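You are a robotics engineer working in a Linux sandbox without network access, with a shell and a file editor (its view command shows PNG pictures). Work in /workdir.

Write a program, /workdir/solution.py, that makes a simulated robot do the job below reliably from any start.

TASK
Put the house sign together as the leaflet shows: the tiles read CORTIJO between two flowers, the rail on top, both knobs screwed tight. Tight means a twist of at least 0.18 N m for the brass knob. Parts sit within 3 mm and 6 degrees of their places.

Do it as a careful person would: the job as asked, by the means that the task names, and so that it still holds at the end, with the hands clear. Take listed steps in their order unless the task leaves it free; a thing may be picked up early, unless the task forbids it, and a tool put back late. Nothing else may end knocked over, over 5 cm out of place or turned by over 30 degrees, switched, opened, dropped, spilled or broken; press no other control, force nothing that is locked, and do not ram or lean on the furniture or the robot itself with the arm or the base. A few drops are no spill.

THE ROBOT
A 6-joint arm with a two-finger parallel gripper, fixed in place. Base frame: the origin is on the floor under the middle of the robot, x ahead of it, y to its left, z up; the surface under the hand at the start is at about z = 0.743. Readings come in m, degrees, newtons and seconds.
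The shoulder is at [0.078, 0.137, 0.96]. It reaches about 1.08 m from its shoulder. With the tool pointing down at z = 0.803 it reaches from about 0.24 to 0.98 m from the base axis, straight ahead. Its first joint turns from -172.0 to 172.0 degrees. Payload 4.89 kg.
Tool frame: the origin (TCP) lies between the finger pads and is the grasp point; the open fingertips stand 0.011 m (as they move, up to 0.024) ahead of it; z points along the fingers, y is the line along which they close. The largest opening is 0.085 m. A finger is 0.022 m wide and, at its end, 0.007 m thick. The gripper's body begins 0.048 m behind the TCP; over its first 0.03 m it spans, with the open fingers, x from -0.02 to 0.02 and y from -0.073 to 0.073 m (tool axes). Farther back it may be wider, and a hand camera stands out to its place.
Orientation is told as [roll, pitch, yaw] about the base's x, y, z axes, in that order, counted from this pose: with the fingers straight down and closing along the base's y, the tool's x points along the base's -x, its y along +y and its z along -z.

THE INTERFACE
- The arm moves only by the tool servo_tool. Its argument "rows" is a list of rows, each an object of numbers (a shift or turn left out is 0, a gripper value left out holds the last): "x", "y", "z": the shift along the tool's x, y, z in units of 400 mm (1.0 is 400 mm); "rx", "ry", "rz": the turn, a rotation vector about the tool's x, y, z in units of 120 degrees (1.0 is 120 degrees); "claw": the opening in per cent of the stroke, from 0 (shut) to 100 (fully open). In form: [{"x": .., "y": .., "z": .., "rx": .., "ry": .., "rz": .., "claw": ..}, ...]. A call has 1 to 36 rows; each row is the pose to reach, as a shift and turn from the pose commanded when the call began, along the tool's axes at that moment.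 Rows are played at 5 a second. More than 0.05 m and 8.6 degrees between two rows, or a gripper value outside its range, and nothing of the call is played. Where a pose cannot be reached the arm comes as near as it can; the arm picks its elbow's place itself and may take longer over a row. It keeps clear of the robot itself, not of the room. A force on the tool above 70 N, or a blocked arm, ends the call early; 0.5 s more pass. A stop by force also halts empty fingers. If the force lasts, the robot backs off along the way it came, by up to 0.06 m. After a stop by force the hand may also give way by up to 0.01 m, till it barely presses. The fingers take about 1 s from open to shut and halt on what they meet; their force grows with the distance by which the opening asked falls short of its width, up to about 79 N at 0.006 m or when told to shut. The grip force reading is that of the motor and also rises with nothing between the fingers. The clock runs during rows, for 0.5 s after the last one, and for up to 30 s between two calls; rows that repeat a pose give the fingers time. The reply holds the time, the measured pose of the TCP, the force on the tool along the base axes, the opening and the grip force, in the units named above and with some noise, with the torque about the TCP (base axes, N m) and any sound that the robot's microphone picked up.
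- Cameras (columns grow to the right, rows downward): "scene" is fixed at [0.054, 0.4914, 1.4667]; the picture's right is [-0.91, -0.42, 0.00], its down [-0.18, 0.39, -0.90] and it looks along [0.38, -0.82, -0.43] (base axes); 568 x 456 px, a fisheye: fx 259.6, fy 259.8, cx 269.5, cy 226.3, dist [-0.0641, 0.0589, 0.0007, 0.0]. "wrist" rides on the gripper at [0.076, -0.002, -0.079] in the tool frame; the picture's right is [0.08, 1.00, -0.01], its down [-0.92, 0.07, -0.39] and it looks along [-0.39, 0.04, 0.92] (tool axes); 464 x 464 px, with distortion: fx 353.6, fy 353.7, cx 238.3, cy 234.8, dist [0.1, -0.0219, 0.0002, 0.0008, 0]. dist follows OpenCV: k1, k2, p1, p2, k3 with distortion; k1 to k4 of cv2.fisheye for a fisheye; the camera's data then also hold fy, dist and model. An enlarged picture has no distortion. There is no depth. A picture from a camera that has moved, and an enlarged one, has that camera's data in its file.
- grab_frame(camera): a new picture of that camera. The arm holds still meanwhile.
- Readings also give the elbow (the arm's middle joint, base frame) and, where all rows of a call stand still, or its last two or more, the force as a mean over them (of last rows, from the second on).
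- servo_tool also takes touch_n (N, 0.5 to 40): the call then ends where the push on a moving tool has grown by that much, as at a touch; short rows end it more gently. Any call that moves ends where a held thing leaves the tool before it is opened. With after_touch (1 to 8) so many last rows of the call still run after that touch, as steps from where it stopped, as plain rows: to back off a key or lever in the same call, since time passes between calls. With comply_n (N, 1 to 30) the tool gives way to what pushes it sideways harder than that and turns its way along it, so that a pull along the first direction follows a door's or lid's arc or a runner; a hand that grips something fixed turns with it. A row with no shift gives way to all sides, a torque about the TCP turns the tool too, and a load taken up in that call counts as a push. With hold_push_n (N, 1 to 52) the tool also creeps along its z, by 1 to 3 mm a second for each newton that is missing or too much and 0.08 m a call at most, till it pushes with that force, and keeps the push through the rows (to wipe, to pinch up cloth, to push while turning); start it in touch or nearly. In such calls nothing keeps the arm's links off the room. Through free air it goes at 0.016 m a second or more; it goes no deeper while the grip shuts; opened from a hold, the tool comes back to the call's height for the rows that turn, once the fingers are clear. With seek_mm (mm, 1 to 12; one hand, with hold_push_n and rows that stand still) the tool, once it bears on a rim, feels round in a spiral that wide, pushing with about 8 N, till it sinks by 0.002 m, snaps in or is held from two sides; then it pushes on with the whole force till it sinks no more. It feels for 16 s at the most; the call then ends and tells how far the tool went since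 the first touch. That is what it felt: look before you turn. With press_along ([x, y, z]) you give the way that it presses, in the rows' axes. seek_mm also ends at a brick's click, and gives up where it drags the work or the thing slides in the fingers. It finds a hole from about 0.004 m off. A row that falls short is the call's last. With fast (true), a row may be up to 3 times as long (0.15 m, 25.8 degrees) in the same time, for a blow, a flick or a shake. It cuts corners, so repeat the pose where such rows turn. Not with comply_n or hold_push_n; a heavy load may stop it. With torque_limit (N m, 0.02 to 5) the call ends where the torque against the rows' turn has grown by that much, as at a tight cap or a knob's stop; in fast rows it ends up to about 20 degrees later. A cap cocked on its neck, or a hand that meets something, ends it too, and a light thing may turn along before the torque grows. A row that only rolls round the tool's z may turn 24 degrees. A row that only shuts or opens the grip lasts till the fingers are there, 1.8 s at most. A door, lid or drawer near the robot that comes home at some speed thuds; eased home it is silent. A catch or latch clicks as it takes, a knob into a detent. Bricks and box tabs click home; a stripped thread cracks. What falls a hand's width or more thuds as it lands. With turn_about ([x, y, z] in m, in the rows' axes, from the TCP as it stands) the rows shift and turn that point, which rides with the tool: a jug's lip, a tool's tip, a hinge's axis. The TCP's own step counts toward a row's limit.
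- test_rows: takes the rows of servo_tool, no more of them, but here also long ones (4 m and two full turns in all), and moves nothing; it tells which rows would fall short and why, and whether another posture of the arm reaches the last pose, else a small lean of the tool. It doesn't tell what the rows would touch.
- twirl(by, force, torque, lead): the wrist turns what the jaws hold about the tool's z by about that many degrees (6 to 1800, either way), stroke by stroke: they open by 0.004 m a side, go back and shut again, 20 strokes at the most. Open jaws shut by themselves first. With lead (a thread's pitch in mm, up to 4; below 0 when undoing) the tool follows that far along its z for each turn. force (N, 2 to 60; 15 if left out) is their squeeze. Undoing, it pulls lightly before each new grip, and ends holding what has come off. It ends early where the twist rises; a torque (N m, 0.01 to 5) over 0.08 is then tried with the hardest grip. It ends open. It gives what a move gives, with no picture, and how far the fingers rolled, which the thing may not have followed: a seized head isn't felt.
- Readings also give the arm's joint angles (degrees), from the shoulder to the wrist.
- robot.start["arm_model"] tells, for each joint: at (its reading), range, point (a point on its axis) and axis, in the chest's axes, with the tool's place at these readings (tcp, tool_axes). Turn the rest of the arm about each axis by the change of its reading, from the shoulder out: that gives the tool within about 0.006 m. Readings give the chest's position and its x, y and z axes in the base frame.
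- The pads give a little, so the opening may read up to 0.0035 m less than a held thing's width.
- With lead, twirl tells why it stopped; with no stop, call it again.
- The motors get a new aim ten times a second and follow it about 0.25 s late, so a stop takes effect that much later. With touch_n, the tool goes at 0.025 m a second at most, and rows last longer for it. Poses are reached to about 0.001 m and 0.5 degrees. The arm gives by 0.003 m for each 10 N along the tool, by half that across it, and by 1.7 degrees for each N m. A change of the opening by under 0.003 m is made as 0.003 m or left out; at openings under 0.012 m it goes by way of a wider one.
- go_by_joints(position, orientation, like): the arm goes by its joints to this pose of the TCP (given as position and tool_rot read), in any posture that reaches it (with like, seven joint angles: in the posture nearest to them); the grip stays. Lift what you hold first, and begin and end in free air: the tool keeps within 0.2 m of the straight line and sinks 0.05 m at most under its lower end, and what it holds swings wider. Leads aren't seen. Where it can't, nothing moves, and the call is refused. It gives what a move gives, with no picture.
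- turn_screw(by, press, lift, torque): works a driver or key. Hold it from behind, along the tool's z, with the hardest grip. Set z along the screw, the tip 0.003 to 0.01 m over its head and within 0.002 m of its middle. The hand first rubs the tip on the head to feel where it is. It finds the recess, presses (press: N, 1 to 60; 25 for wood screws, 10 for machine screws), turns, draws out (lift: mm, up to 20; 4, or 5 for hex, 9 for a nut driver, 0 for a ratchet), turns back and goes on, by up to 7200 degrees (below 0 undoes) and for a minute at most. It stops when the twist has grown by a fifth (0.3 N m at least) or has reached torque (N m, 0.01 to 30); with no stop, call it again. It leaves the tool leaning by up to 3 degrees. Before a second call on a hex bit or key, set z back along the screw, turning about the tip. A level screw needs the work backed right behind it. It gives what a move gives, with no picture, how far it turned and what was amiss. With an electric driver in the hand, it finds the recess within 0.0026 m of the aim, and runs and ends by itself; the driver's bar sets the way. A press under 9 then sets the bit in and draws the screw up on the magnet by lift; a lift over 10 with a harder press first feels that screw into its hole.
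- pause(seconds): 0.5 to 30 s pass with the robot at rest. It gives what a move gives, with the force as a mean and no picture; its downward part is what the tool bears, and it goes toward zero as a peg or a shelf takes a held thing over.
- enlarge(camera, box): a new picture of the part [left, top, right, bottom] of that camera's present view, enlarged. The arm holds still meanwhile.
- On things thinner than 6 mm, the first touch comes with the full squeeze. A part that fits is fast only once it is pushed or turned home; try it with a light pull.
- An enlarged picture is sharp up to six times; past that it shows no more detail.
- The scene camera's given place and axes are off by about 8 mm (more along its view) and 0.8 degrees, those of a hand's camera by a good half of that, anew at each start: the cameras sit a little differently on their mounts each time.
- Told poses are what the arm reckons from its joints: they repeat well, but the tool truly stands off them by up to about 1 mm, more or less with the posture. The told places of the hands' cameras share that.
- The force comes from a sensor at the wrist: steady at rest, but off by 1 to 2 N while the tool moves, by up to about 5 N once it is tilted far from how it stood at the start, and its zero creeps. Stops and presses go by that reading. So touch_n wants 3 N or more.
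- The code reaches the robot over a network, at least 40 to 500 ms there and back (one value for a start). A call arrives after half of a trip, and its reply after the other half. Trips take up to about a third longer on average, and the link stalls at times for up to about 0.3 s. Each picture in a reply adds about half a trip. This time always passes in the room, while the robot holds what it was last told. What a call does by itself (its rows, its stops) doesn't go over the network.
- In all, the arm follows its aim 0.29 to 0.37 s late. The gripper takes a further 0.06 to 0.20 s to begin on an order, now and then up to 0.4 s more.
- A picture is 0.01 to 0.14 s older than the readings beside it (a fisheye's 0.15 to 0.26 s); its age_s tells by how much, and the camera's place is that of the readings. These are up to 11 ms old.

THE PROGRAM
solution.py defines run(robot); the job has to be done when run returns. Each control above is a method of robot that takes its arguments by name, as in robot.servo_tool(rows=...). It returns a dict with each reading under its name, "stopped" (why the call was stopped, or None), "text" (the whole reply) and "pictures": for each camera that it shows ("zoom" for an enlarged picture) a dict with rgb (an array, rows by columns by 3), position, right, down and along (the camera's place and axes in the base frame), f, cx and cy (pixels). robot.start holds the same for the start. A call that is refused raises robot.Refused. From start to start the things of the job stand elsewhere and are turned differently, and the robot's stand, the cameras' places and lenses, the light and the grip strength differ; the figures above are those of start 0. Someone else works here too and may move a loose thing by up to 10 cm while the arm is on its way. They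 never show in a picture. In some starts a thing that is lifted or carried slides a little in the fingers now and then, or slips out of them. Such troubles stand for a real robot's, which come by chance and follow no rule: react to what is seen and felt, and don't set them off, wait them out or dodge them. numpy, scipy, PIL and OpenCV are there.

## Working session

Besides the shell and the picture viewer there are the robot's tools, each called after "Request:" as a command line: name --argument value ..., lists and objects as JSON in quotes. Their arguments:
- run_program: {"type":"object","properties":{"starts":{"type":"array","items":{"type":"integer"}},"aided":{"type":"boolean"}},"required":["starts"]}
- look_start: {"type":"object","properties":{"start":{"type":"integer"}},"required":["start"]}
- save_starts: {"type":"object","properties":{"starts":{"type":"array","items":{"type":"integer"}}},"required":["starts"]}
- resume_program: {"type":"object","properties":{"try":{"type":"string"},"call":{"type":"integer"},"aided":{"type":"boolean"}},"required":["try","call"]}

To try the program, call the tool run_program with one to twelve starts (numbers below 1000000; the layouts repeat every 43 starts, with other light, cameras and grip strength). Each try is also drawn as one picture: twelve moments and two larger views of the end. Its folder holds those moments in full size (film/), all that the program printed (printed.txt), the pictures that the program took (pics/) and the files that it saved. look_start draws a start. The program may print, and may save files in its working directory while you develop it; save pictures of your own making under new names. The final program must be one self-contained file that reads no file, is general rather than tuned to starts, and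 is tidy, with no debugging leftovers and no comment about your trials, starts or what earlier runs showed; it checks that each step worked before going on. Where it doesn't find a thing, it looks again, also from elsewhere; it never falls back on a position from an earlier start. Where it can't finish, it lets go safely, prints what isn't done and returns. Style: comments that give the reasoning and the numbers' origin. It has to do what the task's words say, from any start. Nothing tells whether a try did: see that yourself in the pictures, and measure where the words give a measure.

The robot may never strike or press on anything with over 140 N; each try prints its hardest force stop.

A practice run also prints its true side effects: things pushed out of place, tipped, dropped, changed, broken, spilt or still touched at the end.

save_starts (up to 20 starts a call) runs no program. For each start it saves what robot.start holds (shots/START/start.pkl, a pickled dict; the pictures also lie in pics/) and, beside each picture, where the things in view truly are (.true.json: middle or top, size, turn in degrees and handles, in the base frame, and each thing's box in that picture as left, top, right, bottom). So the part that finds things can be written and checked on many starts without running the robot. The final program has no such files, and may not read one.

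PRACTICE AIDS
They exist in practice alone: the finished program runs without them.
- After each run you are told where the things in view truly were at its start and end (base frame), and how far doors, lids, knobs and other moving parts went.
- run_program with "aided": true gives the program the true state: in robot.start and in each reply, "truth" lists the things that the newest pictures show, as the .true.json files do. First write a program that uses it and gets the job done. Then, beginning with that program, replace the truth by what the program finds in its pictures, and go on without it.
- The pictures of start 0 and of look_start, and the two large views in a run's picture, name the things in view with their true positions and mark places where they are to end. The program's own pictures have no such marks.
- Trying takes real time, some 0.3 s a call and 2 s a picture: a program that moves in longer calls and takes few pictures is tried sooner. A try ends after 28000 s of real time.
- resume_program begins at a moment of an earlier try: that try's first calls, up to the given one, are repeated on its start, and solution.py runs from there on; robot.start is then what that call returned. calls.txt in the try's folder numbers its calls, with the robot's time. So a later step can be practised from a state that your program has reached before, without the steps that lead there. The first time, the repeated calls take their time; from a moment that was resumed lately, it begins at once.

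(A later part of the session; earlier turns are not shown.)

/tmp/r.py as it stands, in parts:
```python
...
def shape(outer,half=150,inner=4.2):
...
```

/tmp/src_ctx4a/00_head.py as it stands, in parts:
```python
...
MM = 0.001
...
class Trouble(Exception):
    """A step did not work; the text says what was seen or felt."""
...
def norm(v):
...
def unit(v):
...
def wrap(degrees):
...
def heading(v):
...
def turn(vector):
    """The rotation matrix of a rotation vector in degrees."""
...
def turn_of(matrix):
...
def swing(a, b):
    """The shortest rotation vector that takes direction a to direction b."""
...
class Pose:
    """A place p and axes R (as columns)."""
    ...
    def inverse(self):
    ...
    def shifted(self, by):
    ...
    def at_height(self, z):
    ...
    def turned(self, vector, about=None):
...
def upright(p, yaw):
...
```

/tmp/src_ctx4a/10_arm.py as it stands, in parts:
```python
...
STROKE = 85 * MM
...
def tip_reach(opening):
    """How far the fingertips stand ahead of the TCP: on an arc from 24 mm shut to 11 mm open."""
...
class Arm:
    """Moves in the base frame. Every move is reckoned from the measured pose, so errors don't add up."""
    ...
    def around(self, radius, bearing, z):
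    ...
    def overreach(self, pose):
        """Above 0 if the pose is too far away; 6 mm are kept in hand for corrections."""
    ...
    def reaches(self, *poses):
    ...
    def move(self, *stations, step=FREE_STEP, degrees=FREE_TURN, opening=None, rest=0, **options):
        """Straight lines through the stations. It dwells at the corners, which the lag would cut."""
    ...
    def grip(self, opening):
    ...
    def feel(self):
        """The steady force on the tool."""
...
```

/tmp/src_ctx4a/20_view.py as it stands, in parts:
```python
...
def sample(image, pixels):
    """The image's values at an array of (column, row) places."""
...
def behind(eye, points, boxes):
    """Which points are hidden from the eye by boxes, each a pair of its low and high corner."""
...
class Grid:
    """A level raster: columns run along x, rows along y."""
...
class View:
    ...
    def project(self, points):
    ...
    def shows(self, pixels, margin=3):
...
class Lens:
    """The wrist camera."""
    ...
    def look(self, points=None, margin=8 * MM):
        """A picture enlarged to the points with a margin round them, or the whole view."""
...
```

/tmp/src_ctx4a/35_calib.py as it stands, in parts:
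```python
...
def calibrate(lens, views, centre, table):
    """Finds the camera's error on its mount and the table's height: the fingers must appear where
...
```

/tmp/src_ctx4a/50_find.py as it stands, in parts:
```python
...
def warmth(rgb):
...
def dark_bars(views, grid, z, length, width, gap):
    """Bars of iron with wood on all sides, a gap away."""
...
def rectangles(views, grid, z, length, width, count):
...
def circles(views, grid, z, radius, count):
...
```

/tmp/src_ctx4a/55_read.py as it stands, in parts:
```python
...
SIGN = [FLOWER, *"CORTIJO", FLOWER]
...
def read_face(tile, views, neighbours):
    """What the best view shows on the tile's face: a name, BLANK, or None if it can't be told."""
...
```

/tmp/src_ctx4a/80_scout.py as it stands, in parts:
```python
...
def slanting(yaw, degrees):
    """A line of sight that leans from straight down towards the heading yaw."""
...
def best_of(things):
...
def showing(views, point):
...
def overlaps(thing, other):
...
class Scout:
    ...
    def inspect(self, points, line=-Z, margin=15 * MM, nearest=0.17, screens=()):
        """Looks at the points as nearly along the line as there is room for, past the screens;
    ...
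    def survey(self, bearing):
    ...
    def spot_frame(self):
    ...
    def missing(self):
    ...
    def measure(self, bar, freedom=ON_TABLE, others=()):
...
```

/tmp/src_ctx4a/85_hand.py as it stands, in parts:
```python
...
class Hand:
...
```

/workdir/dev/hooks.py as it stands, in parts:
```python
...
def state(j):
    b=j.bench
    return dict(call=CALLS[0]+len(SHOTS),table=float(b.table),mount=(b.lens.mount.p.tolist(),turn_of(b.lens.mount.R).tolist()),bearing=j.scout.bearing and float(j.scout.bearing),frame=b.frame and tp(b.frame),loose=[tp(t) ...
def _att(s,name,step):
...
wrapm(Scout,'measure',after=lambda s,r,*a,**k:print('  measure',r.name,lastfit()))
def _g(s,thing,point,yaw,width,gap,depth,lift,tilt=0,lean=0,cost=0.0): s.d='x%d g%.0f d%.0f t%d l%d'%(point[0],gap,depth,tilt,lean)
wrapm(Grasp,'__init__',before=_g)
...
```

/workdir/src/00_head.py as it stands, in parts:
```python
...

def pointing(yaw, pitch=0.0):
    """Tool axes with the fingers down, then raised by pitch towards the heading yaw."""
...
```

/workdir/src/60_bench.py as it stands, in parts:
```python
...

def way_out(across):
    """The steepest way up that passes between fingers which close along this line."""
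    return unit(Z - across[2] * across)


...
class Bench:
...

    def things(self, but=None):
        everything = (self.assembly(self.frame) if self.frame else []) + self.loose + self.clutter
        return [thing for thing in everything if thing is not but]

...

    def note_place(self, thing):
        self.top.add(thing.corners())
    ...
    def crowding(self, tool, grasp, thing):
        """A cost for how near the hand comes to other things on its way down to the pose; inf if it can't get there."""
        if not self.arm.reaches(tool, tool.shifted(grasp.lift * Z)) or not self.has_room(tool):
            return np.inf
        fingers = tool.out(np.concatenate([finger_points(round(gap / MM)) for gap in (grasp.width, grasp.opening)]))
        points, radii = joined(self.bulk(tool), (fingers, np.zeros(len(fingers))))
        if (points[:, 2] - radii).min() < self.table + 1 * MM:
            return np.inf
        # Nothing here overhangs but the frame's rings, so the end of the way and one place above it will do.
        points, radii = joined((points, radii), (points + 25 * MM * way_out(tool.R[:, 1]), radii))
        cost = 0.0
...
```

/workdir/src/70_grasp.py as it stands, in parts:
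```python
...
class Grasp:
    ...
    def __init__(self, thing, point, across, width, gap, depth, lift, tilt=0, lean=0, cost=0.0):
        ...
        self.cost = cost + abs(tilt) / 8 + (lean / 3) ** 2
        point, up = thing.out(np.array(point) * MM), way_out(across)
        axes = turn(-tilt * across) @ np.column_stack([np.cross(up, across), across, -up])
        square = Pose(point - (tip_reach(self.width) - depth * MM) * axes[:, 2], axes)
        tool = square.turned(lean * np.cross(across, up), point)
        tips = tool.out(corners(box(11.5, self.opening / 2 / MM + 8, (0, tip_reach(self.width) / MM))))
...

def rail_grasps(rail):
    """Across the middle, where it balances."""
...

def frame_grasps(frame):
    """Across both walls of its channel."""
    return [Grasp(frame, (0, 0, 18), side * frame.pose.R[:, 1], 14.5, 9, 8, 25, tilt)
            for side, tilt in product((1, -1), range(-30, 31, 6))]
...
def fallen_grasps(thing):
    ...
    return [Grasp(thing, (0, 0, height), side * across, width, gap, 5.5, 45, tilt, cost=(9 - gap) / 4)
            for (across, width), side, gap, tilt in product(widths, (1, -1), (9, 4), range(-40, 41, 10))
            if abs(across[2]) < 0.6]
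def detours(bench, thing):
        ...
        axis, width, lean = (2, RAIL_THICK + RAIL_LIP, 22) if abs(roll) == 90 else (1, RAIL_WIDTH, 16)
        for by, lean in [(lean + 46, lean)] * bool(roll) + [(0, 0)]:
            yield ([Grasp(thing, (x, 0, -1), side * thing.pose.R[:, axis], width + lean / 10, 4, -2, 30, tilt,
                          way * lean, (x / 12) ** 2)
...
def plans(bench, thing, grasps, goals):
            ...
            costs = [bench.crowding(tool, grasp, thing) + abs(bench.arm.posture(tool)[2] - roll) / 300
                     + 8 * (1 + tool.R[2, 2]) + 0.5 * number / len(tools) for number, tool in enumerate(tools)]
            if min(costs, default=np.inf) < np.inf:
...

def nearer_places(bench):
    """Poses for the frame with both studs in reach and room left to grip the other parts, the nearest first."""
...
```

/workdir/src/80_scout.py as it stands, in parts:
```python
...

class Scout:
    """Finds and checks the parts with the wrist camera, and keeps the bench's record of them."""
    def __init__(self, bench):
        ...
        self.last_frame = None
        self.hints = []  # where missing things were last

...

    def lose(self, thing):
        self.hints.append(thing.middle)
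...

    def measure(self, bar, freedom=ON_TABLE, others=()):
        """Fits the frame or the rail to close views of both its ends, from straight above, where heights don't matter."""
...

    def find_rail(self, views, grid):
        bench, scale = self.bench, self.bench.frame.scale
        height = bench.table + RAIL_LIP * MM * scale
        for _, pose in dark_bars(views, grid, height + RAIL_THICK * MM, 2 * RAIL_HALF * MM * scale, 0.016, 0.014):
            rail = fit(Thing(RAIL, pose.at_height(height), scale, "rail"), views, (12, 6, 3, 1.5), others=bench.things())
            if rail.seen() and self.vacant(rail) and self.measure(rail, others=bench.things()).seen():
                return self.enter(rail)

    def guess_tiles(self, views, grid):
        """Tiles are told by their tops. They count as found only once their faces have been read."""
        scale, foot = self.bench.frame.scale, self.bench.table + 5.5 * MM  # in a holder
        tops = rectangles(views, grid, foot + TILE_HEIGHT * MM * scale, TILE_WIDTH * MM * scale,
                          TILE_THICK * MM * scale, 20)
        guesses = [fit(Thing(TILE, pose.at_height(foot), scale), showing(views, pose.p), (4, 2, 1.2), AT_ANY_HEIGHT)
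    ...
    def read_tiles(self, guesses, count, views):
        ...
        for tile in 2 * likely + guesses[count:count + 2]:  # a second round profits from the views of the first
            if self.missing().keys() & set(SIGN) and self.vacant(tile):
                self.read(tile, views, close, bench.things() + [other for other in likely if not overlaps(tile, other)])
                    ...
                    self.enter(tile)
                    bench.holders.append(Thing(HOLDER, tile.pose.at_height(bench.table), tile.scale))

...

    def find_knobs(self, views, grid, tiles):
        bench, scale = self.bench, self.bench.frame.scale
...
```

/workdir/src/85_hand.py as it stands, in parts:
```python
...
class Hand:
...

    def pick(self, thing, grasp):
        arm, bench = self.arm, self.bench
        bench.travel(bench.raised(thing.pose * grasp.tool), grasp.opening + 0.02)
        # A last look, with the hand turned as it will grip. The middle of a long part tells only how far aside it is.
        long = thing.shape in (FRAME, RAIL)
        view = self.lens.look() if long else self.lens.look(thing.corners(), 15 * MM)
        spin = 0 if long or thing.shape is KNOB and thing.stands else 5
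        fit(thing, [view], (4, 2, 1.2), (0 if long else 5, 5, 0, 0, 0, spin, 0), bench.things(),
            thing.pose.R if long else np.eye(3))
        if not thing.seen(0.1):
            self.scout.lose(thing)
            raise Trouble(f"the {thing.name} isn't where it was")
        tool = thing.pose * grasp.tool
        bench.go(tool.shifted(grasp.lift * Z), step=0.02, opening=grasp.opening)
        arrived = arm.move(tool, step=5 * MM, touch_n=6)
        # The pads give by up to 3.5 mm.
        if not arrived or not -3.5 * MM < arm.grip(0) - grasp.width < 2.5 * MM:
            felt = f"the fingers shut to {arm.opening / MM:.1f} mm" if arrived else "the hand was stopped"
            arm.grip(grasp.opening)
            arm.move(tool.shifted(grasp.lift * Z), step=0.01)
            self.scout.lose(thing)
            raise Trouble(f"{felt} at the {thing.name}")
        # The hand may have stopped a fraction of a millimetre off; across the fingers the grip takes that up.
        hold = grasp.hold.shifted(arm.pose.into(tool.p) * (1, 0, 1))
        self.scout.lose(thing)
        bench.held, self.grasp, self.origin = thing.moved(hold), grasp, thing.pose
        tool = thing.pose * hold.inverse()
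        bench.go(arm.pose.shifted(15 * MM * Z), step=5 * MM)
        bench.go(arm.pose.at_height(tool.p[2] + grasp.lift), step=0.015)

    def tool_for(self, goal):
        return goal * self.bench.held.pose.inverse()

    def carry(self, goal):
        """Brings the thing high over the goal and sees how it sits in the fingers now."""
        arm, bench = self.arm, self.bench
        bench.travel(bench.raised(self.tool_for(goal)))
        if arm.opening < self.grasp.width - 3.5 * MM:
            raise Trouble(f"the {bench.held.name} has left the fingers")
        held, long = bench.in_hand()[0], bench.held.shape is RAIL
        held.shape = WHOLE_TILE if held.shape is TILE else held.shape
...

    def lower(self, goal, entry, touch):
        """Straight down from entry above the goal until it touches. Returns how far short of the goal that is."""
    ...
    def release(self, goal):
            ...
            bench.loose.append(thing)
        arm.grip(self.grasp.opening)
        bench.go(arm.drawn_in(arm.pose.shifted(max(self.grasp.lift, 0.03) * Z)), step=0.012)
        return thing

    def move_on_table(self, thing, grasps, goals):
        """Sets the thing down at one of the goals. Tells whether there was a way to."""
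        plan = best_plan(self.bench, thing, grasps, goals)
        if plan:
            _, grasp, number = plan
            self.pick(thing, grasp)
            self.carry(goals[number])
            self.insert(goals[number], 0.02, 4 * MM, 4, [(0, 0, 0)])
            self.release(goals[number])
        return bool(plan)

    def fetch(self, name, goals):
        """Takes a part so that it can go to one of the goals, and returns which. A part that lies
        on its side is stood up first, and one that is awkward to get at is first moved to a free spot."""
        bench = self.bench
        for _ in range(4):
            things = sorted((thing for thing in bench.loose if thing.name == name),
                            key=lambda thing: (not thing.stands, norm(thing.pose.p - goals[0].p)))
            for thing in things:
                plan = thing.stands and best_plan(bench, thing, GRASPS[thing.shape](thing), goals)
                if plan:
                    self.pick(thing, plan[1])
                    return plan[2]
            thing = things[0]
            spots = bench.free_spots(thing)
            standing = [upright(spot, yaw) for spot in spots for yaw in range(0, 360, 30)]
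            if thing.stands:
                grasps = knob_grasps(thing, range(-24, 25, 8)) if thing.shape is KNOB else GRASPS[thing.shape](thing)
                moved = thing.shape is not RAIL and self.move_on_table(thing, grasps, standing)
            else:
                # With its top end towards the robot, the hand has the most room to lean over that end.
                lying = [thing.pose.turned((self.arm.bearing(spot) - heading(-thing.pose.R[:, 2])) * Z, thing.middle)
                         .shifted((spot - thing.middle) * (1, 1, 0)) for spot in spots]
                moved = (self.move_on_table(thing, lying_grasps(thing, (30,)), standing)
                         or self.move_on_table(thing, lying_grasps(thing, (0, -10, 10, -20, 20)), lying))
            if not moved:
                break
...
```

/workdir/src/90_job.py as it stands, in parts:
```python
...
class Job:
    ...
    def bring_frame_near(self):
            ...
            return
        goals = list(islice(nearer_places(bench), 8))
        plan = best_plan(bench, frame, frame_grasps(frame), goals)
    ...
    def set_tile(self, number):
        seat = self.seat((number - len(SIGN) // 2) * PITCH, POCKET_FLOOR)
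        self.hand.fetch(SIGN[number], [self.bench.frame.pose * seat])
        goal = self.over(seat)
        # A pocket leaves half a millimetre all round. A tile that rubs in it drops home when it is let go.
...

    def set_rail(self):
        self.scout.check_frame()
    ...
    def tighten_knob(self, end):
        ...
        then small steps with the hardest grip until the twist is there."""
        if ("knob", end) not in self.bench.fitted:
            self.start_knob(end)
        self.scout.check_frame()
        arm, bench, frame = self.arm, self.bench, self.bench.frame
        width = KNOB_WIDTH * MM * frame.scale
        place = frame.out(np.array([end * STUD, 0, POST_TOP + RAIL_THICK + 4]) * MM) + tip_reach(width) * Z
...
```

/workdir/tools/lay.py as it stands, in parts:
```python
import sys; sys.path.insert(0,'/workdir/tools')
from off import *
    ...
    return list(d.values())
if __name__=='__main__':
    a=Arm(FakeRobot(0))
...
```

```bash
cd /workdir && cat > /tmp/e1.py <<'EOF'
import sys; sys.path.insert(0,'/workdir/tools')
from ed import *
sub('''def pointing(yaw, pitch=0.0):''','''def levelled(axes):
    """The axes, turned until the steepest of them points straight up or down."""
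    steepest = axes[:, np.argmax(abs(axes[2]))]
    return turn(swing(steepest * np.sign(steepest[2]), Z)) @ axes


def pointing(yaw, pitch=0.0):''')
# ---- bench
sub('''def way_out(across):
    """The steepest way up that passes between fingers which close along this line."""
    return unit(Z - across[2] * across)
''','''def pad_axes(across):
    """For fingers that close along this line: a level way between them, that line, and the steepest way between them."""
    up = unit(Z - across[2] * across)
    return np.column_stack([np.cross(across, up), across, up])


def way_up(tool, lift):
    """The stations that take open fingers off a thing: along their pads, then straight up."""
    clear = tool.shifted(25 * MM * pad_axes(tool.R[:, 1])[:, 2])
    return clear, clear.at_height(tool.p[2] + lift)
''')
sub('''    def note_place(self, thing):''','''    def strike(self, thing):
        self.frame = None if thing is self.frame else self.frame
        self.loose = [other for other in self.loose if other is not thing]

    def note_place(self, thing):''')
sub('''        if not self.arm.reaches(tool, tool.shifted(grasp.lift * Z)) or not self.has_room(tool):
            return np.inf''','''        clear, above = way_up(tool, grasp.lift)
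        if not self.arm.reaches(tool, above, tool.shifted(grasp.lift * Z)) or not self.has_room(tool):
            return np.inf''')
sub('''        if (points[:, 2] - radii).min() < self.table + 1 * MM:''','''        if (points[:, 2] - radii).min() < self.table + 1 * MM or self.lens.at(tool).p[2] < self.table + 45 * MM:''')
sub('''(points + 25 * MM * way_out(tool.R[:, 1]), radii))''','''(points + clear.p - tool.p, radii))''')
# ---- grasp
sub('''        point, up = thing.out(np.array(point) * MM), way_out(across)
        axes = turn(-tilt * across) @ np.column_stack([np.cross(up, across), across, -up])''','''        point, (along, _, up) = thing.out(np.array(point) * MM), pad_axes(across).T
        axes = pad_axes(across) @ pointing(0, tilt)''')
sub('''square.turned(lean * np.cross(across, up), point)''','''square.turned(lean * along, point)''')
sub('''(9, 4), range(-40, 41, 10))''','''(9, 4), range(-60, 61, 15))''')
sub('''                     + 8 * (1 + tool.R[2, 2]) + 0.5''','''                     + (norm(swing(-Z, tool.R[:, 2])) / 45) ** 4 + 0.5''')
sub('''14.5, 9, 8, 25, tilt)''','''14.5, 9, 8, 30, tilt)''')
# ---- scout
sub('''        self.hints = []  # where missing things were last''','''        self.wood = 0.0  # the warmth of the table's colour
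        self.lost = []  # things struck from the record, as they were last known''')
span('''    def lose(self, thing):''','''    def measure(self, bar''','''    def missing_tiles(self):
        return [name for name in self.missing().elements() if name in SIGN]

    def lose(self, thing):
        self.bench.strike(thing)
        self.lost.append(thing)

    def first_look(self):
        """Calibrates the camera and finds the frame, and with it usually the whole kit. Returns the views."""
        arm, bench, bearing = self.arm, self.bench, self.spot_frame()
        views = self.survey(bearing)
        self.wood = np.median([warmth(view.rgb) for view in views])
        bench.table = calibrate(self.lens, views, arm.around(0.72, bearing + 5, 0), bench.table)
        self.search(views, arm.around(0.76, bearing + 5, 0), 0.62)
        if not bench.frame:
            raise Trouble("what looked like the frame is something else")
        self.bearing = arm.bearing(bench.frame.pose.p)
        return views

    def look_round(self, centre, views):
        """Adds five views from all round the place, and searches there."""
        centre = np.append(centre[:2], self.bench.table + 0.03)
        views += [self.inspect(centre, slanting(self.arm.bearing(centre) + yaw, 22), 0.2, 0.36)
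                  for yaw in range(-140, 141, 70)]
        self.search(views, centre, 0.36)

    def take_stock(self):
        """Searches until the whole kit is accounted for: where the missing parts were last and
        round there, then all over the table, then from nearer round its edges."""
        arm, bench = self.arm, self.bench
        views = self.first_look() if self.bearing is None else []
        surveyed = bool(views)
        while self.lost:
            thing = self.lost.pop(0)
            if self.missing()[thing.name] and bench.frame:
                self.examine(thing)
            if self.missing()[thing.name]:
                self.look_round(thing.middle, views)
        if self.missing() and not surveyed:
            bench.travel(bench.raised(arm.pose))
            views += self.survey(self.bearing)
            bench.loose = []  # others may have moved too, or been mistaken for the missing one
            self.search(views, arm.around(0.76, self.bearing + 5, 0), 0.62)
        for aside, radius in product((-18, 24), (0.85, 0.6)):
            if self.missing():
                self.look_round(arm.around(radius, self.bearing + aside, 0), views)
        if self.missing():
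            raise Trouble("not found: " + ", ".join(self.missing().elements()))

    def search(self, views, centre, half):
        if self.missing()["frame"]:
            self.find_frame(views, Grid(centre, half + 0.05, 4 * MM))
        if not self.bench.frame:
            return
        if self.missing()["rail"]:
            self.find_rail(views, Grid(centre, half + 0.1, 3 * MM))
        # The tiles are read last: by then it is known that there is room to look at them from behind.
        grid, count = Grid(centre, half, 1.25 * MM), len(self.missing_tiles())
        tiles = self.guess_tiles(views, grid) if count else []
        if self.missing()["knob"]:
            self.find_knobs(views, grid, tiles[:count])
        self.read_tiles(tiles, count, views)
        if self.missing_tiles():
            self.find_fallen_tiles(views, grid)

    def enter(self, thing):
        self.bench.loose.append(thing)
        self.bench.note_place(thing)

    def vacant(self, thing):
        """Whether the thing could be there: not in another, and not far outside the known room."""
        return (self.bench.room.beyond(thing.middle) < 0.3
                and not any(overlaps(thing, other) for other in self.bench.parts()))

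    def on_wood(self, thing, views):
        """Whether the table shows round the thing, and not the leaflet, which has drawings of the parts.
        Paper has at most a third of the wood's warmth."""
        rim = ring(np.append(thing.middle[:2], self.bench.table), 0.05, 24)[0]
        colours = [sample(view.rgb, view.project(rim))[view.shows(view.project(rim))] for view in views]
        return np.percentile(np.append(warmth(np.concatenate(colours)), 0), 70) > 0.55 * self.wood

''')
span('''    def find_rail(self, views, grid):''','''    def guess_tiles''','''    def find_rail(self, views, grid):
        """It lies on the table, or after a fall perhaps with one end or both on the frame."""
        bench, scale = self.bench, self.bench.frame.scale
        for height, slopes in ((RAIL_LIP, [0]), (45, [-14, 14]), (POST_TOP + RAIL_LIP, [0])):
            z = bench.table + height * MM * scale
            for _, pose in dark_bars(views, grid, z + RAIL_THICK * MM, 2 * RAIL_HALF * MM * scale, 0.016, 0.014):
                guesses = [Thing(RAIL, pose.at_height(z) * Pose(R=turn(slope * Y)), scale, "rail") for slope in slopes]
                rail = best_of(fit(guess, views, (12, 6, 3, 1.5), freedom, bench.parts())
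                               for guess in guesses for freedom in (ON_TABLE, ANYHOW))
                if rail.seen(0.15) and self.vacant(rail) and self.on_wood(rail, views) and self.examine(rail):
                    return

''')
sub('''            if self.missing().keys() & set(SIGN) and self.vacant(tile):''','''            if self.missing_tiles() and self.vacant(tile):''')
sub('''bench.holders.append(''','''bench.clutter.append(''')
span('''    def find_knobs(self''',None,'''    def find_fallen_tiles(self, views, grid):
        """They lie on a long edge, or flat, perhaps propped up on something."""
        bench, scale, guesses = self.bench, self.bench.frame.scale, []
        tile = Thing(WHOLE_TILE, Pose(), scale)
        for roll, rise in ((0, 0), (90, 0), (90, 8), (90, 16), (90, 24)):
            width, height = np.roll((TILE_THICK, TILE_WIDTH), roll // 90) * MM * scale
            tops = rectangles(views, grid, bench.table + rise * MM + height, TILE_HEIGHT * MM * scale, width, 8)
            guesses += [fit(tile.moved(tile.resting(top.R @ ON_SIDE @ turn(roll * Z), top.p - height * Z)),
                            showing(views, top.p), (6, 3, 1.5), ANYHOW, bench.parts()) for _, top in tops]
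        likely = (guess for guess in sorted(guesses, key=lambda guess: -guess.match)
                  if self.missing_tiles() and guess.seen(0.05) and self.vacant(guess) and self.on_wood(guess, views))
        for guess in islice(likely, 3):
            self.examine(guess)

    def find_knobs(self, views, grid, tiles):
        """A knob looks round however it lies. After a fall it may also lie on a holder."""
        bench, scale, tried = self.bench, self.bench.frame.scale, list(tiles)
        for rise, count in ((0, 5), (12 * MM, 2)):
            rounds = circles(views, grid, bench.table + rise + 14 * MM * scale, 13 * MM * scale, 16)
            guesses = (Thing(KNOB, pose.at_height(bench.table + rise), scale, "knob") for _, pose in rounds
                       if all(other.distance(pose.p) > (0.02 if other.shape is TILE else 0) for other in tried))
            for guess in islice((g for g in guesses if self.vacant(g) and self.on_wood(g, views)), count):
                tried.append(guess)
                if self.examine(guess) and not self.missing()["knob"]:
                    return

    def examine(self, guess):
        """Looks from several sides whether such a part is there, and how it lies. Enters it if so."""
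        bench, centre = self.bench, guess.middle
        if guess.shape is RAIL:
            sights = [(guess.out(end * STUD * MM * X), slanting(guess.pose.yaw + side, 30))
                      for end, side in ((-1, -90), (-1, 90), (1, 90), (1, -90))]
        else:
            sights = [(centre, slanting(self.arm.bearing(centre) + yaw, 25))
                      for yaw in ((-45, 45) if guess.shape is KNOB else (-135, -45, 45, 135))]
        views = [self.inspect(point, line, 45 * MM, screens=bench.things()) for point, line in sights]
        part = settle(guess, views, bench.table, bench.parts())
        if part.shape in (TILE, WHOLE_TILE):
            part = self.named(part, views)
        found = part.seen() and self.missing()[part.name] and self.vacant(part)
        if found:
            self.enter(part)
        return found

    def named(self, found, views):
        """The tile turned so that it reads. One that lies on its face passes for a missing one until it stands."""
        for flip in (0 * X, 180 * Z, 180 * X, 180 * Y):
            tile = Thing(TILE, found.pose.turned(found.pose.R @ flip, found.middle), found.scale)
            tile.name, tile.match = read_face(tile, views, self.bench.parts()), found.match
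            if tile.name in SIGN:
                return tile
        if abs(tile.pose.R[2, 1]) > 0.3 and tile.seen(-0.07):
            tile.name = self.missing_tiles()[0]
        return tile
''')
sub('''class Scout:''','''def settle(guess, views, table, others):
    """The part's best fit to close views. It counts as propped up on something only if
    that fits clearly better than any way of lying flat."""
    if guess.shape is KNOB:
        ways = [np.eye(3)] + [turn(yaw * Z) @ ON_SIDE for yaw in range(0, 360, 30)]
    else:
        ways = [levelled(guess.pose.R) @ turn(roll * X) for roll in range(0, 360 if guess.shape is RAIL else 1, 90)]
    spot = np.append(guess.middle[:2], table)
    flat = sorted((fit(guess.moved(guess.resting(axes, spot)), views, (8, 4, 2, 1.2), (10, 10, 0, 0, 0, 20, 0), others)
                   for axes in ways), key=lambda part: -part.match)
    if guess.shape is RAIL:
        poses = [guess.pose.turned(roll * guess.pose.R[:, 0]) for roll in range(0, 360, 30)]
    else:
        poses = [guess.pose] + [part.pose.shifted(rise * MM * Z) for part in flat[:3] for rise in (5, 12)]
    best = flat[0]
    for freedom in (10, 10, 8, 0, 0, 20, 0), ANYHOW:
        if best.match < 0.88:
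            starts = poses if freedom is ANYHOW else [Pose(pose.p, levelled(pose.R)) for pose in poses[::len(poses) // 4 or 1]]
            propped = best_of(fit(guess.moved(pose), views, (8, 4, 2, 1.2), freedom, others) for pose in starts)
            if propped.match > best.match + 0.1 and propped.seen(-0.05) and propped.corners()[:, 2].min() > table - 5 * MM:
                best = propped
    if best.shape is KNOB and not best.stands:
        best.pose = best.pose * Pose(R=turn(heading(-best.pose.R[2]) * Z))  # it is round: take its y as level
    return best


class Scout:''')
sub('''        everything = (self.assembly(self.frame) if self.frame else []) + self.loose + self.clutter
        return [thing for thing in everything if thing is not but]''','''        return [thing for thing in self.parts() + self.clutter if thing is not but]''')
sub('''    def things(self, but=None):''','''    def parts(self):
        return (self.assembly(self.frame) if self.frame else []) + self.loose

    def things(self, but=None):''')
# ---- hand
span('''    def pick(self, thing, grasp):''','''    def lower(self, goal''','''    def pick(self, thing, grasp):
        arm, bench = self.arm, self.bench
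        bench.travel(bench.raised(thing.pose * grasp.tool), min(STROKE, grasp.opening + 0.02))
        # A last look, with the hand turned as it will grip. The middle of a long part tells only how far aside it is.
        long = thing.shape in (FRAME, RAIL)
        view = self.lens.look() if long else self.lens.look(thing.corners(), 15 * MM)
        spin = 0 if long or thing.shape is KNOB and thing.stands else 5
        fit(thing, [view], (4, 2, 1.2), (0 if long else 5, 5, 0, 0, 0, spin, 0), bench.parts(), turn(thing.pose.yaw * Z))
        if not thing.seen(0.1):
            self.scout.lose(thing)
            raise Trouble(f"the {thing.name} isn't where it was")
        tool = thing.pose * grasp.tool
        clear, above = way_up(tool, grasp.lift)
        bench.go(above, step=0.02, opening=grasp.opening)
        arrived = arm.move(clear, tool, step=5 * MM, touch_n=6) or norm(arm.pose.p - tool.p) < 2 * MM
        if not arrived:
            tips = arm.pose.out([(0, side * (arm.opening / 2 + 4 * MM), tip_reach(arm.opening)) for side in (-1, 1)])
            bench.clutter += [Thing(BUMP, Pose(tip, pad_axes(tool.R[:, 1])), 1.0) for tip in tips]
        if not arrived or not -3.5 * MM < arm.grip(0) - grasp.width < 2.5 * MM:  # the pads give by up to 3.5 mm
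            felt = f"the fingers shut to {arm.opening / MM:.1f} mm" if arrived else "the hand was stopped"
            arm.grip(grasp.opening)
            arm.move(*way_up(arm.pose, grasp.lift), step=0.01)
            self.scout.lose(thing)
            raise Trouble(f"{felt} at the {thing.name}")
        # The hand may have stopped a little off; across the fingers the grip takes that up.
        hold = grasp.hold.shifted(arm.pose.into(tool.p) * (1, 0, 1))
        bench.strike(thing)
        bench.held, self.grasp, self.origin = thing.moved(hold), grasp, thing.pose
        bench.go(arm.pose.shifted(15 * MM * Z), step=5 * MM)
        bench.go(arm.pose.at_height(above.p[2]), step=0.015)

    def tool_for(self, goal):
        return goal * self.bench.held.pose.inverse()

    def carry(self, goal):
        """Brings the thing high over the goal and sees how it sits in the fingers now."""
        arm, bench = self.arm, self.bench
        bench.travel(bench.raised(self.tool_for(goal)))
        if arm.opening < self.grasp.width - 3.5 * MM:
            raise Trouble(f"the {bench.held.name} has left the fingers")
        held, long, axes = bench.in_hand()[0], bench.held.shape is RAIL, pad_axes(arm.pose.R[:, 1])
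        held.shape = WHOLE_TILE if held.shape is TILE else held.shape
        view = self.lens.look(held.corners(), 15 * MM)
        still = fit(held, [view], (1.5, 1), (0, 1, 0, 0, 0, 1 if long else 0, 0), axes=axes)
        # Things slide down. A tile shows too few edges to tell its tilt as well, and the rail's ends are out of sight.
        slid = best_of(fit(still.moved(still.pose.shifted(-sink * MM * axes[:, 2])), [view], (2, 1),
                           (0, 0, 3, 0, 0, 0, 0), axes=axes) for sink in range(-4, 21, 4))
        fit(slid, [view], (1.5, 1), (0, 0, 3, 0, 5, 0, 0) if long else (2, 0, 3, 0, 0, 0, 0), axes=axes)
        print('  hold', (still.pose.into(slid.pose.p) * 1000).round(1), turn_of(still.pose.R.T @ slid.pose.R).round(1), '%.2f %.2f' % (still.match, slid.match), true_hold(bench))  #DEV
        has_slid = slid.match > still.match + 0.15 and norm(slid.pose.p - still.pose.p) > 2 * MM
        bench.held.pose = arm.pose.inverse() * (slid if has_slid else still).pose

''')
span('''        arm.grip(self.grasp.opening)
        bench.go(arm.drawn_in''',None,'''        arm.grip(self.grasp.opening)
        bench.go(*map(arm.drawn_in, way_up(arm.pose, self.grasp.lift)), step=0.012)
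        return thing

    def rearrange(self, thing):
        """Moves a part on the table so that it is easier to fit, and sees how it has come to rest.
        Tells whether there was a way to."""
        for grasps, goals in detours(self.bench, thing):
            plan = best_plan(self.bench, thing, grasps, goals)
            if plan:
                _, grasp, number = plan
                self.pick(thing, grasp)
                self.carry(goals[number])
                self.insert(goals[number], 0.02, 4 * MM, 4, [(0, 0, 0)])
                self.scout.lose(self.release(goals[number]))
                self.scout.take_stock()
                return True
        return False

    def fetch(self, name, goals):
        """Takes a part so that it can go to one of the goals, and returns which. A part that lies
        on its side is stood up first, and one that is awkward to get at is first moved to a free place."""
        for _ in range(6):  # a tile that lies on its face may take five moves
            things = sorted((thing for thing in self.bench.loose if thing.name == name),
                            key=lambda thing: (not thing.stands, norm(thing.pose.p - goals[0].p)))
            for thing in things:
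                plan = best_plan(self.bench, thing, fitting_grasps(thing), goals)
                if plan:
                    self.pick(thing, plan[1])
                    return plan[2]
            if not any(map(self.rearrange, things)):
                break
        raise Trouble(f"there is no way to take the {name} to its place")

    def put_away(self):
        """After trouble: sets down what the hand still holds, or notes where it was lost."""
        arm, bench = self.arm, self.bench
        if not bench.held:
            return
        arm.feel()
        held = bench.in_hand()[0]
        axes = levelled(held.pose.R)
        if arm.opening < 3 * MM:  # thinner than any part
            bench.held = None
            self.scout.lose(held.moved(held.resting(axes, np.append(held.middle[:2], bench.table))))
            return
        places = [] if held.shape is FRAME else bench.free_places(held)
        goals = (held.resting(place.R @ turn((yaw - held.pose.yaw) * Z) @ axes, place.p)
                 for place in places for yaw in range(0, 360, 180 if held.shape is RAIL else 45))
        goal = next((goal for goal in goals if bench.crowding(self.tool_for(goal), self.grasp, None) < 3), self.origin)
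        tool = self.tool_for(goal)
        bench.travel(bench.raised(tool))
        # It may hang lower than is known, so all of the way down is felt.
        arm.move(tool.shifted(self.grasp.lift * Z), tool.shifted(-4 * MM * Z), step=4 * MM, touch_n=5)
        self.scout.lose(self.release(goal))
''')
# ---- job
sub('''        self.hand.fetch(SIGN[number], [self.bench.frame.pose * seat])
''','''        place = Thing(TILE, self.bench.frame.pose * seat, self.bench.frame.scale)
        stray = next((other for other in self.bench.loose if other.name != SIGN[number] and overlaps(place, other)), None)
        if stray and not self.hand.rearrange(stray):
            raise Trouble(f"the {stray.name} is in the way")
        self.hand.fetch(SIGN[number], [place.pose])
''')
sub('''        if ("knob", end) not in self.bench.fitted:
            self.start_knob(end)
        self.scout.check_frame()
''','''        if ("knob", end) not in self.bench.fitted:
            self.start_knob(end)
        self.scout.check_frame()
        self.knob_gap(end)
''')
# ---- hooks
sub('''holders=[tp(t) for t in b.holders]''','''holders=[tp(t) for t in b.clutter]''')
sub('''def _g(s,thing,point,yaw,width,gap,depth,lift,tilt=0,lean=0,cost=0.0): s.d='x%d g%.0f d%.0f t%d l%d'%(point[0],gap,depth,tilt,lean)''','''def _g(s,thing,point,yaw,width,gap,depth,lift,tilt=0,lean=0,cost=0.0): s.d='x%d g%.0f z%.0f w%.0f t%d l%d'%(point[0],gap,point[2]-depth,width,tilt,lean)''')
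EOF
python /tmp/e1.py && cat > tools/plantest.py <<'EOF'
import sys; sys.path.insert(0,'/workdir/tools')
from lay import *
_G=Grasp.__init__
def gi(self,thing,point,yaw,width,gap,depth,lift,tilt=0,lean=0,cost=0.0):
    _G(self,thing,point,yaw,width,gap,depth,lift,tilt,lean,cost); self.d='x%d g%.0f z%.0f t%d l%d'%(point[0],gap,point[2]-depth,tilt,lean); self.tilt=tilt
Grasp.__init__=gi
def world(n):
    a=Arm(FakeRobot(n)); L=Lens(a); B=Bench(a,L); T=layout(n)
    f=[t for t in T if 'frame' in t['name']][0]; s=f['size'][0]/.385; B.frame=from_truth(f,s); B.table=B.frame.pose.p[2]
    az=a.bearing(B.frame.pose.p)
    B.room.add([a.base,a.around(.5,az-20,0),a.around(.72,az-15,0),a.around(.8,az+5,0),a.around(.73,az+30,0)]); B.note_place(B.frame)
    for t in T:
        if t is f or not any(k in t['name'] for k in ('tile','rail','knob')) or 'holder' in t['name']: continue
        th=from_truth(t,s)
        if th is None:
            th=Thing(KNOB,upright([*t['centre'][:2],B.table],t['yaw'])*Pose(np.array([-16,0,12.4])*MM*s,turn(90*Y)),s,'knob')
        elif th.shape is TILE: B.clutter.append(Thing(HOLDER,th.pose.at_height(B.table),s)); th.pose=th.pose.at_height(B.table+.0055)
        else: th.pose=th.pose.at_height(B.table+(RAIL_LIP*MM*s if th.shape is RAIL else 0))
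        B.loose.append(th); B.note_place(th)
    return a,L,B,s
def detour(B,t):
    for i,(grasps,goals) in enumerate(detours(B,t)):
        p=best_plan(B,t,grasps,goals)
        if p: return '%d:%s c%.0f'%(i,p[1].d,p[0])
    return 'NONE'
if __name__=='__main__':
  for n in map(int,sys.argv[1:]):
    a,L,B,s=world(n); o='%2d'%n; t0=time.time()
    if stud_overreach(a,B.frame)>0:
        goals=list(islice(nearer_places(B),8)); p=best_plan(B,B.frame,frame_grasps(B.frame),goals)
        if p: g=goals[p[2]]; o+=' FRAME %s %.0f t%d'%((B.frame.pose.into(g.p)*1000).round()[:2],wrap(g.yaw-B.frame.pose.yaw),p[1].tilt); B.frame.pose=g
        else: o+=' FRAME NONE %d'%len(goals)
    for k,name in enumerate(SIGN):
        seat=Pose(np.array([(k-4)*PITCH,0,POCKET_FLOOR])*MM*s); c=[t for t in B.loose if t.name==name.lower()]
        if c:
            t=c[0]; p=best_plan(B,t,tile_grasps(t),[B.frame.pose*seat]); B.loose.remove(t)
            if not p: o+=' | %s NONE'%name
            elif p[0]>4: o+=' | %s %s c%.0f'%(name[0],p[1].d,p[0])
        B.fitted[k]=Thing(TILE,seat,s)
    t=[t for t in B.loose if t.shape is RAIL][0]; seats=[upright(POST_TOP*MM*s*Z,y) for y in (0,180)]
    p=best_plan(B,t,rail_grasps(t),[B.frame.pose*q for q in seats]); o+=' | RAIL '+(p[1].d.replace(' g8 z-6','') if p else 'NONE '+detour(B,t)); B.loose.remove(t); B.fitted['rail']=Thing(RAIL,seats[0],s)
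    for t in [t for t in B.loose if t.shape is KNOB]:
        if t.stands:
            p=best_plan(B,t,knob_grasps(t),B.free_places(t)[:1]); o+='' if p else ' | K NONE '+detour(B,t)
        else: o+=' | L '+detour(B,t)
    print(o,'%.0fs'%(time.time()-t0),flush=True)
EOF
(python tools/plantest.py $(seq 0 19) > /tmp/p1.txt 2>&1 &  python tools/plantest.py $(seq 20 39) > /tmp/p2.txt 2>&1; wait); cat /tmp/p1.txt /tmp/p2.txt | cut -c1-230
```

```text
 0 | f x0 g7 z36 t-8 l0 c5 | RAIL x0 t-36 l0 8s
 1 | I x0 g7 z36 t8 l0 c4 | J x0 g7 z36 t8 l-4 c6 | RAIL x0 t-18 l0 | L 1:x0 g9 z10 t0 l0 c1 7s
 2 FRAME [ -0. -16.] 12 t0 | RAIL x0 t0 l0 | L 0:x0 g9 z10 t30 l0 c7 7s
 3 FRAME [0. 0.] 4 t0 | RAIL x0 t0 l0 | L 0:x0 g9 z10 t30 l0 c7 7s
 4 | C x0 g4 z50 t0 l0 c7 | RAIL x0 t18 l0 6s
 5 | RAIL x0 t0 l0 6s
 6 | f x0 g7 z36 t0 l0 c4 | RAIL x0 t0 l0 6s
 7 | RAIL x0 t0 l0 | L 0:x0 g9 z10 t30 l0 c8 7s
 8 | I x0 g4 z50 t0 l0 c7 | RAIL x0 t0 l0 | L 0:x0 g9 z10 t30 l0 c7 8s
 9 | RAIL x0 t-18 l0 | L 0:x0 g9 z10 t30 l0 c9 7s
10 | O x9 g7 z36 t0 l0 c6 | J x0 g7 z36 t0 l4 c4 | RAIL x0 t-42 l4 6s
11 | RAIL x0 t-30 l0 6s
12 | RAIL x0 t0 l0 | L 1:x0 g9 z10 t0 l0 c1 7s
13 | RAIL x0 t0 l0 | L 1:x0 g9 z10 t0 l0 c1 6s
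14 FRAME [ 45. -24.] 2 t0 | RAIL x0 t0 l0 8s
15 | RAIL x0 t-18 l4 | L 0:x0 g9 z10 t30 l0 c8 8s
16 FRAME [-105.  112.] -10 t-12 | RAIL x0 t0 l0 | L 0:x0 g9 z10 t30 l0 c8 8s
17 FRAME [-0.  8.] 4 t0 | RAIL x0 t0 l0 | L 1:x0 g9 z10 t0 l0 c0 7s
18 | RAIL x0 t-36 l0 6s
19 | RAIL x0 t0 l0 | L 1:x0 g9 z10 t0 l0 c0 6s
20 | RAIL x15 t-42 l4 6s
21 | O x4 g7 z36 t-8 l-4 c7 | R x0 g7 z36 t0 l-4 c5 | RAIL x15 t-36 l8 8s
22 | f x0 g7 z36 t0 l0 c4 | RAIL x0 t0 l0 6s
23 | C x-4 g7 z36 t0 l0 c7 | O x0 g7 z36 t-8 l0 c4 | RAIL x0 t-18 l4 | L 1:x0 g9 z10 t0 l0 c1 8s
24 | I x4 g7 z36 t0 l0 c4 | RAIL x0 t0 l0 | L 0:x0 g9 z10 t30 l0 c8 8s
25 FRAME [ -0. -16.] 2 t0 | C x9 g7 z36 t0 l0 c5 | RAIL x0 t-6 l0 | L 0:x0 g9 z10 t15 l0 c13 6s
26 FRAME [-0. -8.] 2 t0 | RAIL x0 t-6 l0 6s
27 FRAME [ 15. -16.] 6 t0 | C x9 g7 z36 t0 l0 c5 | RAIL x0 t0 l0 | L 0:x0 g9 z10 t15 l0 c16 7s
28 | f x0 g7 z36 t0 l0 c4 | RAIL x0 t-18 l0 | L 1:x0 g9 z10 t0 l0 c1 7s
29 | RAIL x0 t0 l0 6s
30 | RAIL x0 t-12 l0 | L 0:x0 g9 z10 t30 l0 c7 7s
31 | J x4 g7 z36 t-8 l0 c5 | RAIL x0 t18 l0 | L 1:x0 g9 z10 t0 l0 c1 | L 1:x0 g9 z10 t0 l0 c1 7s
32 | RAIL x0 t12 l0 | L 0:x0 g9 z10 t30 l0 c7 8s
33 FRAME [15. -8.] 2 t0 | R x0 g7 z36 t8 l0 c5 | J x4 g7 z43 t16 l0 c7 | RAIL x0 t-36 l0 | L 1:x0 g9 z10 t0 l0 c0 8s
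34 FRAME [-0.  8.] 8 t0 | f x0 g4 z50 t0 l0 c8 | C x-4 g7 z36 t0 l0 c6 | RAIL x0 t-6 l0 6s
35 FRAME [-0.  8.] 4 t0 | RAIL x0 t0 l0 | L 1:x0 g9 z10 t0 l0 c0 8s
36 | RAIL x30 t-48 l4 | L 0:x0 g9 z10 t30 l0 c8 7s
37 | RAIL x0 t-18 l0 6s
38 | RAIL x0 t0 l0 | L 1:x0 g9 z10 t0 l0 c1 7s
39 | RAIL x0 t-30 l0 | L 0:x0 g9 z10 t15 l0 c13 7s
```

```bash
cd /workdir && cat > /tmp/e2.py <<'EOF'
import sys; sys.path.insert(0,'/workdir/tools')
from ed import *
span('''def rail_grasps(rail):''','''def frame_grasps''','''def rail_grasps(rail, offsets=(0, -15, 15), leans=(0,)):
    """Across the middle, where it balances."""
    return [Grasp(rail, (x, 0, 0), side * rail.pose.R[:, 1], RAIL_WIDTH, gap, 6, 30, tilt, lean,
                  (x / 12) ** 2 + (8 - gap) / 2)
            for side, x, gap, tilt, lean in product((1, -1), offsets, (8, 3), range(-42, 43, 6), leans)]


def awkward_rail_grasps(rail):
    """Off its middle or by its edges it may tip or slip, so these are best used low over the table."""
    return rail_grasps(rail, range(-60, 61, 15), (0, -4, 4, -8, 8, -12, 12))


''')
sub('''        for by, lean in [(lean + 46, lean)] * bool(roll) + [(0, 0)]:
''','''        if not roll:
            yield awkward_rail_grasps(thing), [thing.resting(place.R @ turn(yaw * Z), place.p)
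                                               for place in places for yaw in (0, 180)]
        for by, lean in [(lean + 46, lean), (0, 0)] * bool(roll):
''')
span('''def nearer_places(bench):''',None,'''def rail_overreach(arm, rail):
    """The hand must get at the rail's middle, leaning only along it."""
    axes = [pointing(rail.pose.yaw + side, tilt) for side in (0, 180) for tilt in (-36, 36)]
    return min(arm.overreach(Pose(rail.pose.p + 0.03 * Z - 0.02 * tool[:, 2], tool)) for tool in axes)


def nearer_places(bench, bar, overreach):
    """A few poses that bring the frame or the rail within reach by the shortest free
    way, and leave room to grip the other parts."""
    low, high = bar.shape.boxes[:, 0].min(0), bar.shape.boxes[:, 1].max(0)
    rim = strokes(box_lines(np.array([low, np.append(high[:2], low[2] + 6 * MM)]), foot=False), 8 * MM)[0]

    def after(move, share=1.0):
        return bar.moved(bar.pose * upright(share * MM * np.append(move[:2], 0), share * move[2]))

    def works(move):
        moved = after(move)
        if overreach(bench.arm, moved) > -6 * MM or bench.room.beyond(moved.out(rim)).max() > 0.015:
            return False
        way = np.concatenate([after(move, share).out(rim) for share in (0.25, 0.5, 0.75)])
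        return (all(other.distance(moved.out(rim)).min() > 0.01 for other in bench.things(but=bar))
                and all(other is bar or moved.distance(other.middle) > 0.038 and other.distance(way).min() > 3 * MM
                        for other in bench.parts()))

    moves = sorted(product(range(-210, 211, 15), range(-120, 121, 8), range(-24, 25, 2)),
                   key=lambda move: norm(np.array(move) * (1, 1, 2)))
    return [after(move).pose for move in islice(filter(works, moves), 8)]
''')
sub('''        if not self.arm.reaches(tool, above, tool.shifted(grasp.lift * Z)) or not self.has_room(tool):
            return np.inf''','''        if (norm(swing(-Z, tool.R[:, 2])) > 65 or not self.arm.reaches(tool, above, tool.shifted(grasp.lift * Z))
                or not self.has_room(tool)):
            return np.inf''')
sub('''    def rearrange(self, thing):''','''    def nudge(self, bar, grasps, goals):
        """Moves the frame or the rail a short way, low over the table. Tells whether there was a way to."""
        plan = best_plan(self.bench, bar, grasps, goals)
        if plan:
            _, grasp, number = plan
            self.pick(bar, grasp)
            self.bench.go(self.tool_for(goals[number]).shifted(grasp.lift * Z), step=0.01, degrees=2)
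            self.insert(goals[number], 0.015, 5 * MM, 10 if bar.shape is FRAME else 6, [(0, 0, 0)])
            self.bench.note_place(self.release(goals[number]))
        return bool(plan)

    def rearrange(self, thing):''')
span('''        goals = list(islice(nearer_places(bench), 8))''','''        self.scout.check_frame()''','''        if not self.hand.nudge(frame, frame_grasps(frame), nearer_places(bench, frame, stud_overreach)):
            raise Trouble("there is no room to bring the frame nearer")
''')
span('''    def set_rail(self):''','''        goal = self.over(seat)''','''    def checked_rail(self):
        rail = next(thing for thing in self.bench.loose if thing.shape is RAIL)
        if not self.scout.measure(rail, others=self.bench.parts()).seen(0.1):
            self.scout.lose(rail)
            raise Trouble("the rail isn't where it was")
        return rail

    def set_rail(self):
        self.scout.check_frame()
        bench, frame, rail = self.bench, self.bench.frame, self.checked_rail()
        seats = [self.seat(0, POST_TOP, yaw) for yaw in (0, 180)]  # it fits either way round
        goals = [frame.pose * seat for seat in seats]
        if (rail.stands and rail_overreach(self.arm, rail) > 0
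                and self.hand.nudge(rail, awkward_rail_grasps(rail), nearer_places(bench, rail, rail_overreach))):
            self.checked_rail()
        seat = seats[self.hand.fetch("rail", goals)]
''')
EOF
python /tmp/e2.py && python - <<'EOF'
s=open('/workdir/tools/plantest.py').read()
s=s.replace("goals=list(islice(nearer_places(B),8))","goals=nearer_places(B,B.frame,stud_overreach)")
s=s.replace("    p=best_plan(B,t,rail_grasps(t),[B","""    if rail_overreach(a,t)>0:
        goals=nearer_places(B,t,rail_overreach); p=best_plan(B,t,awkward_rail_grasps(t),goals)
        if p: g=goals[p[2]]; o+=' | NUDGE %s %.0f %s'%((t.pose.into(g.p)*1000).round()[:2],wrap(g.yaw-t.pose.yaw),p[1].d); t.pose=g
        else: o+=' | NUDGE NONE %d'%len(goals)
    p=best_plan(B,t,rail_grasps(t),[B""").replace("p[0]>4","p[0]>7.5")
open('/workdir/tools/plantest.py','w').write(s)
EOF
(python tools/plantest.py $(seq 0 19) > /tmp/p1.txt 2>&1 &  python tools/plantest.py $(seq 20 39) > /tmp/p2.txt 2>&1; wait); cat /tmp/p1.txt /tmp/p2.txt | grep -E "FRAME|NUDGE|NONE|rror|t15" | sed 's/ | L .:x0 g9 z10 t[03].*c[0-9]*//' | cut -c1-230
```

```text
 2 FRAME [ -0. -16.] 12 t0 | RAIL x0 t0 l0 6s
 3 FRAME [0. 0.] 4 t0 | RAIL x0 t0 l0 6s
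10 | NUDGE [ 0. -8.] -8 x0 g8 z-6 t-42 l4 | RAIL x0 t-36 l0 8s
14 FRAME [ 45. -24.] 2 t0 | RAIL x0 t0 l0 8s
16 FRAME [-105.  112.] -10 t-12 | RAIL x0 t0 l0 11s
17 FRAME [-0.  8.] 4 t0 | RAIL x0 t0 l0 7s
20 | NUDGE [  0. -16.] -6 x15 g8 z-6 t-42 l4 | RAIL x0 t-36 l0 7s
21 | NUDGE [60. -8.] -6 x0 g8 z-6 t-24 l12 | RAIL x0 t-36 l0 12s
23 | NUDGE [0. 0.] -4 x0 g8 z-6 t-18 l4 | RAIL x0 t-30 l0 9s
25 FRAME [ -0. -16.] 2 t0 | RAIL x0 t-6 l0 6s
26 FRAME [-0. -8.] 2 t0 | RAIL x0 t-6 l0 5s
27 FRAME [ 15. -16.] 6 t0 | RAIL x0 t0 l0 6s
33 FRAME [15. -8.] 2 t0 | RAIL x0 t-36 l0 7s
34 FRAME [-0.  8.] 8 t0 | f x0 g4 z50 t0 l0 c8 | RAIL x0 t-6 l0 6s
35 FRAME [-0.  8.] 4 t0 | RAIL x0 t0 l0 7s
36 | NUDGE [ 15. -24.] -8 x30 g8 z-6 t-42 l8 | RAIL x0 t-36 l0 8s
```

```bash
cd /workdir && ./build.sh dev && python - <<'EOF'
import sys; sys.path.insert(0,'/workdir/tools')
import ast,builtins
src=open('/workdir/solution.py').read(); t=ast.parse(src)
names={n.id for n in ast.walk(t) if isinstance(n,ast.Name) and isinstance(n.ctx,ast.Load)}
defs={n.id for n in ast.walk(t) if isinstance(n,ast.Name) and not isinstance(n.ctx,ast.Load)}|{n.name for n in ast.walk(t) if isinstance(n,(ast.FunctionDef,ast.ClassDef,ast.ExceptHandler))}|{a.arg for a in ast.walk(t) if isinstance(a,ast.arg)}|{(a.asname or a.name) for n in ast.walk(t) if isinstance(n,(ast.Import,ast.ImportFrom)) for a in n.names}
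print('undefined',names-defs-set(dir(builtins)))
EOF
cat > /tmp/t1.py <<'EOF'
import sys; sys.path.insert(0,'/workdir/tools')
from off import *
a,L,V=load('runs/020_start33',True)
st=L.D['states'][1]; table=st['table']; s=st['frame']['s']
ks=[v for v in V if v.tag=='examine_knob']
for i in range(0,len(ks),2):
    f=[f for f in L.D['fits'] if f['views']==[ks[i].index,ks[i+1].index]][0]
    t0=time.time(); k=settle(Thing(KNOB,Pose(*f['p0']),s,'knob'),ks[i:i+2],table,[])
    print(k.pose.p,k.pose.R.round(2).tolist(),k.match,time.time()-t0)
EOF
python /tmp/t1.py
```

```text
2135 solution.py
undefined set()
[0.73 0.11 0.74] [[1.0, -0.0, 0.0], [0.0, 1.0, 0.0], [0.0, 0.0, 1.0]] 0.9170204333130381 0.5106556415557861
[ 0.81 -0.09  0.75] [[0.0, 0.99, 0.13], [-0.0, 0.13, -0.99], [-1.0, 0.0, 0.0]] 0.7897942520702331 0.9911713600158691
```

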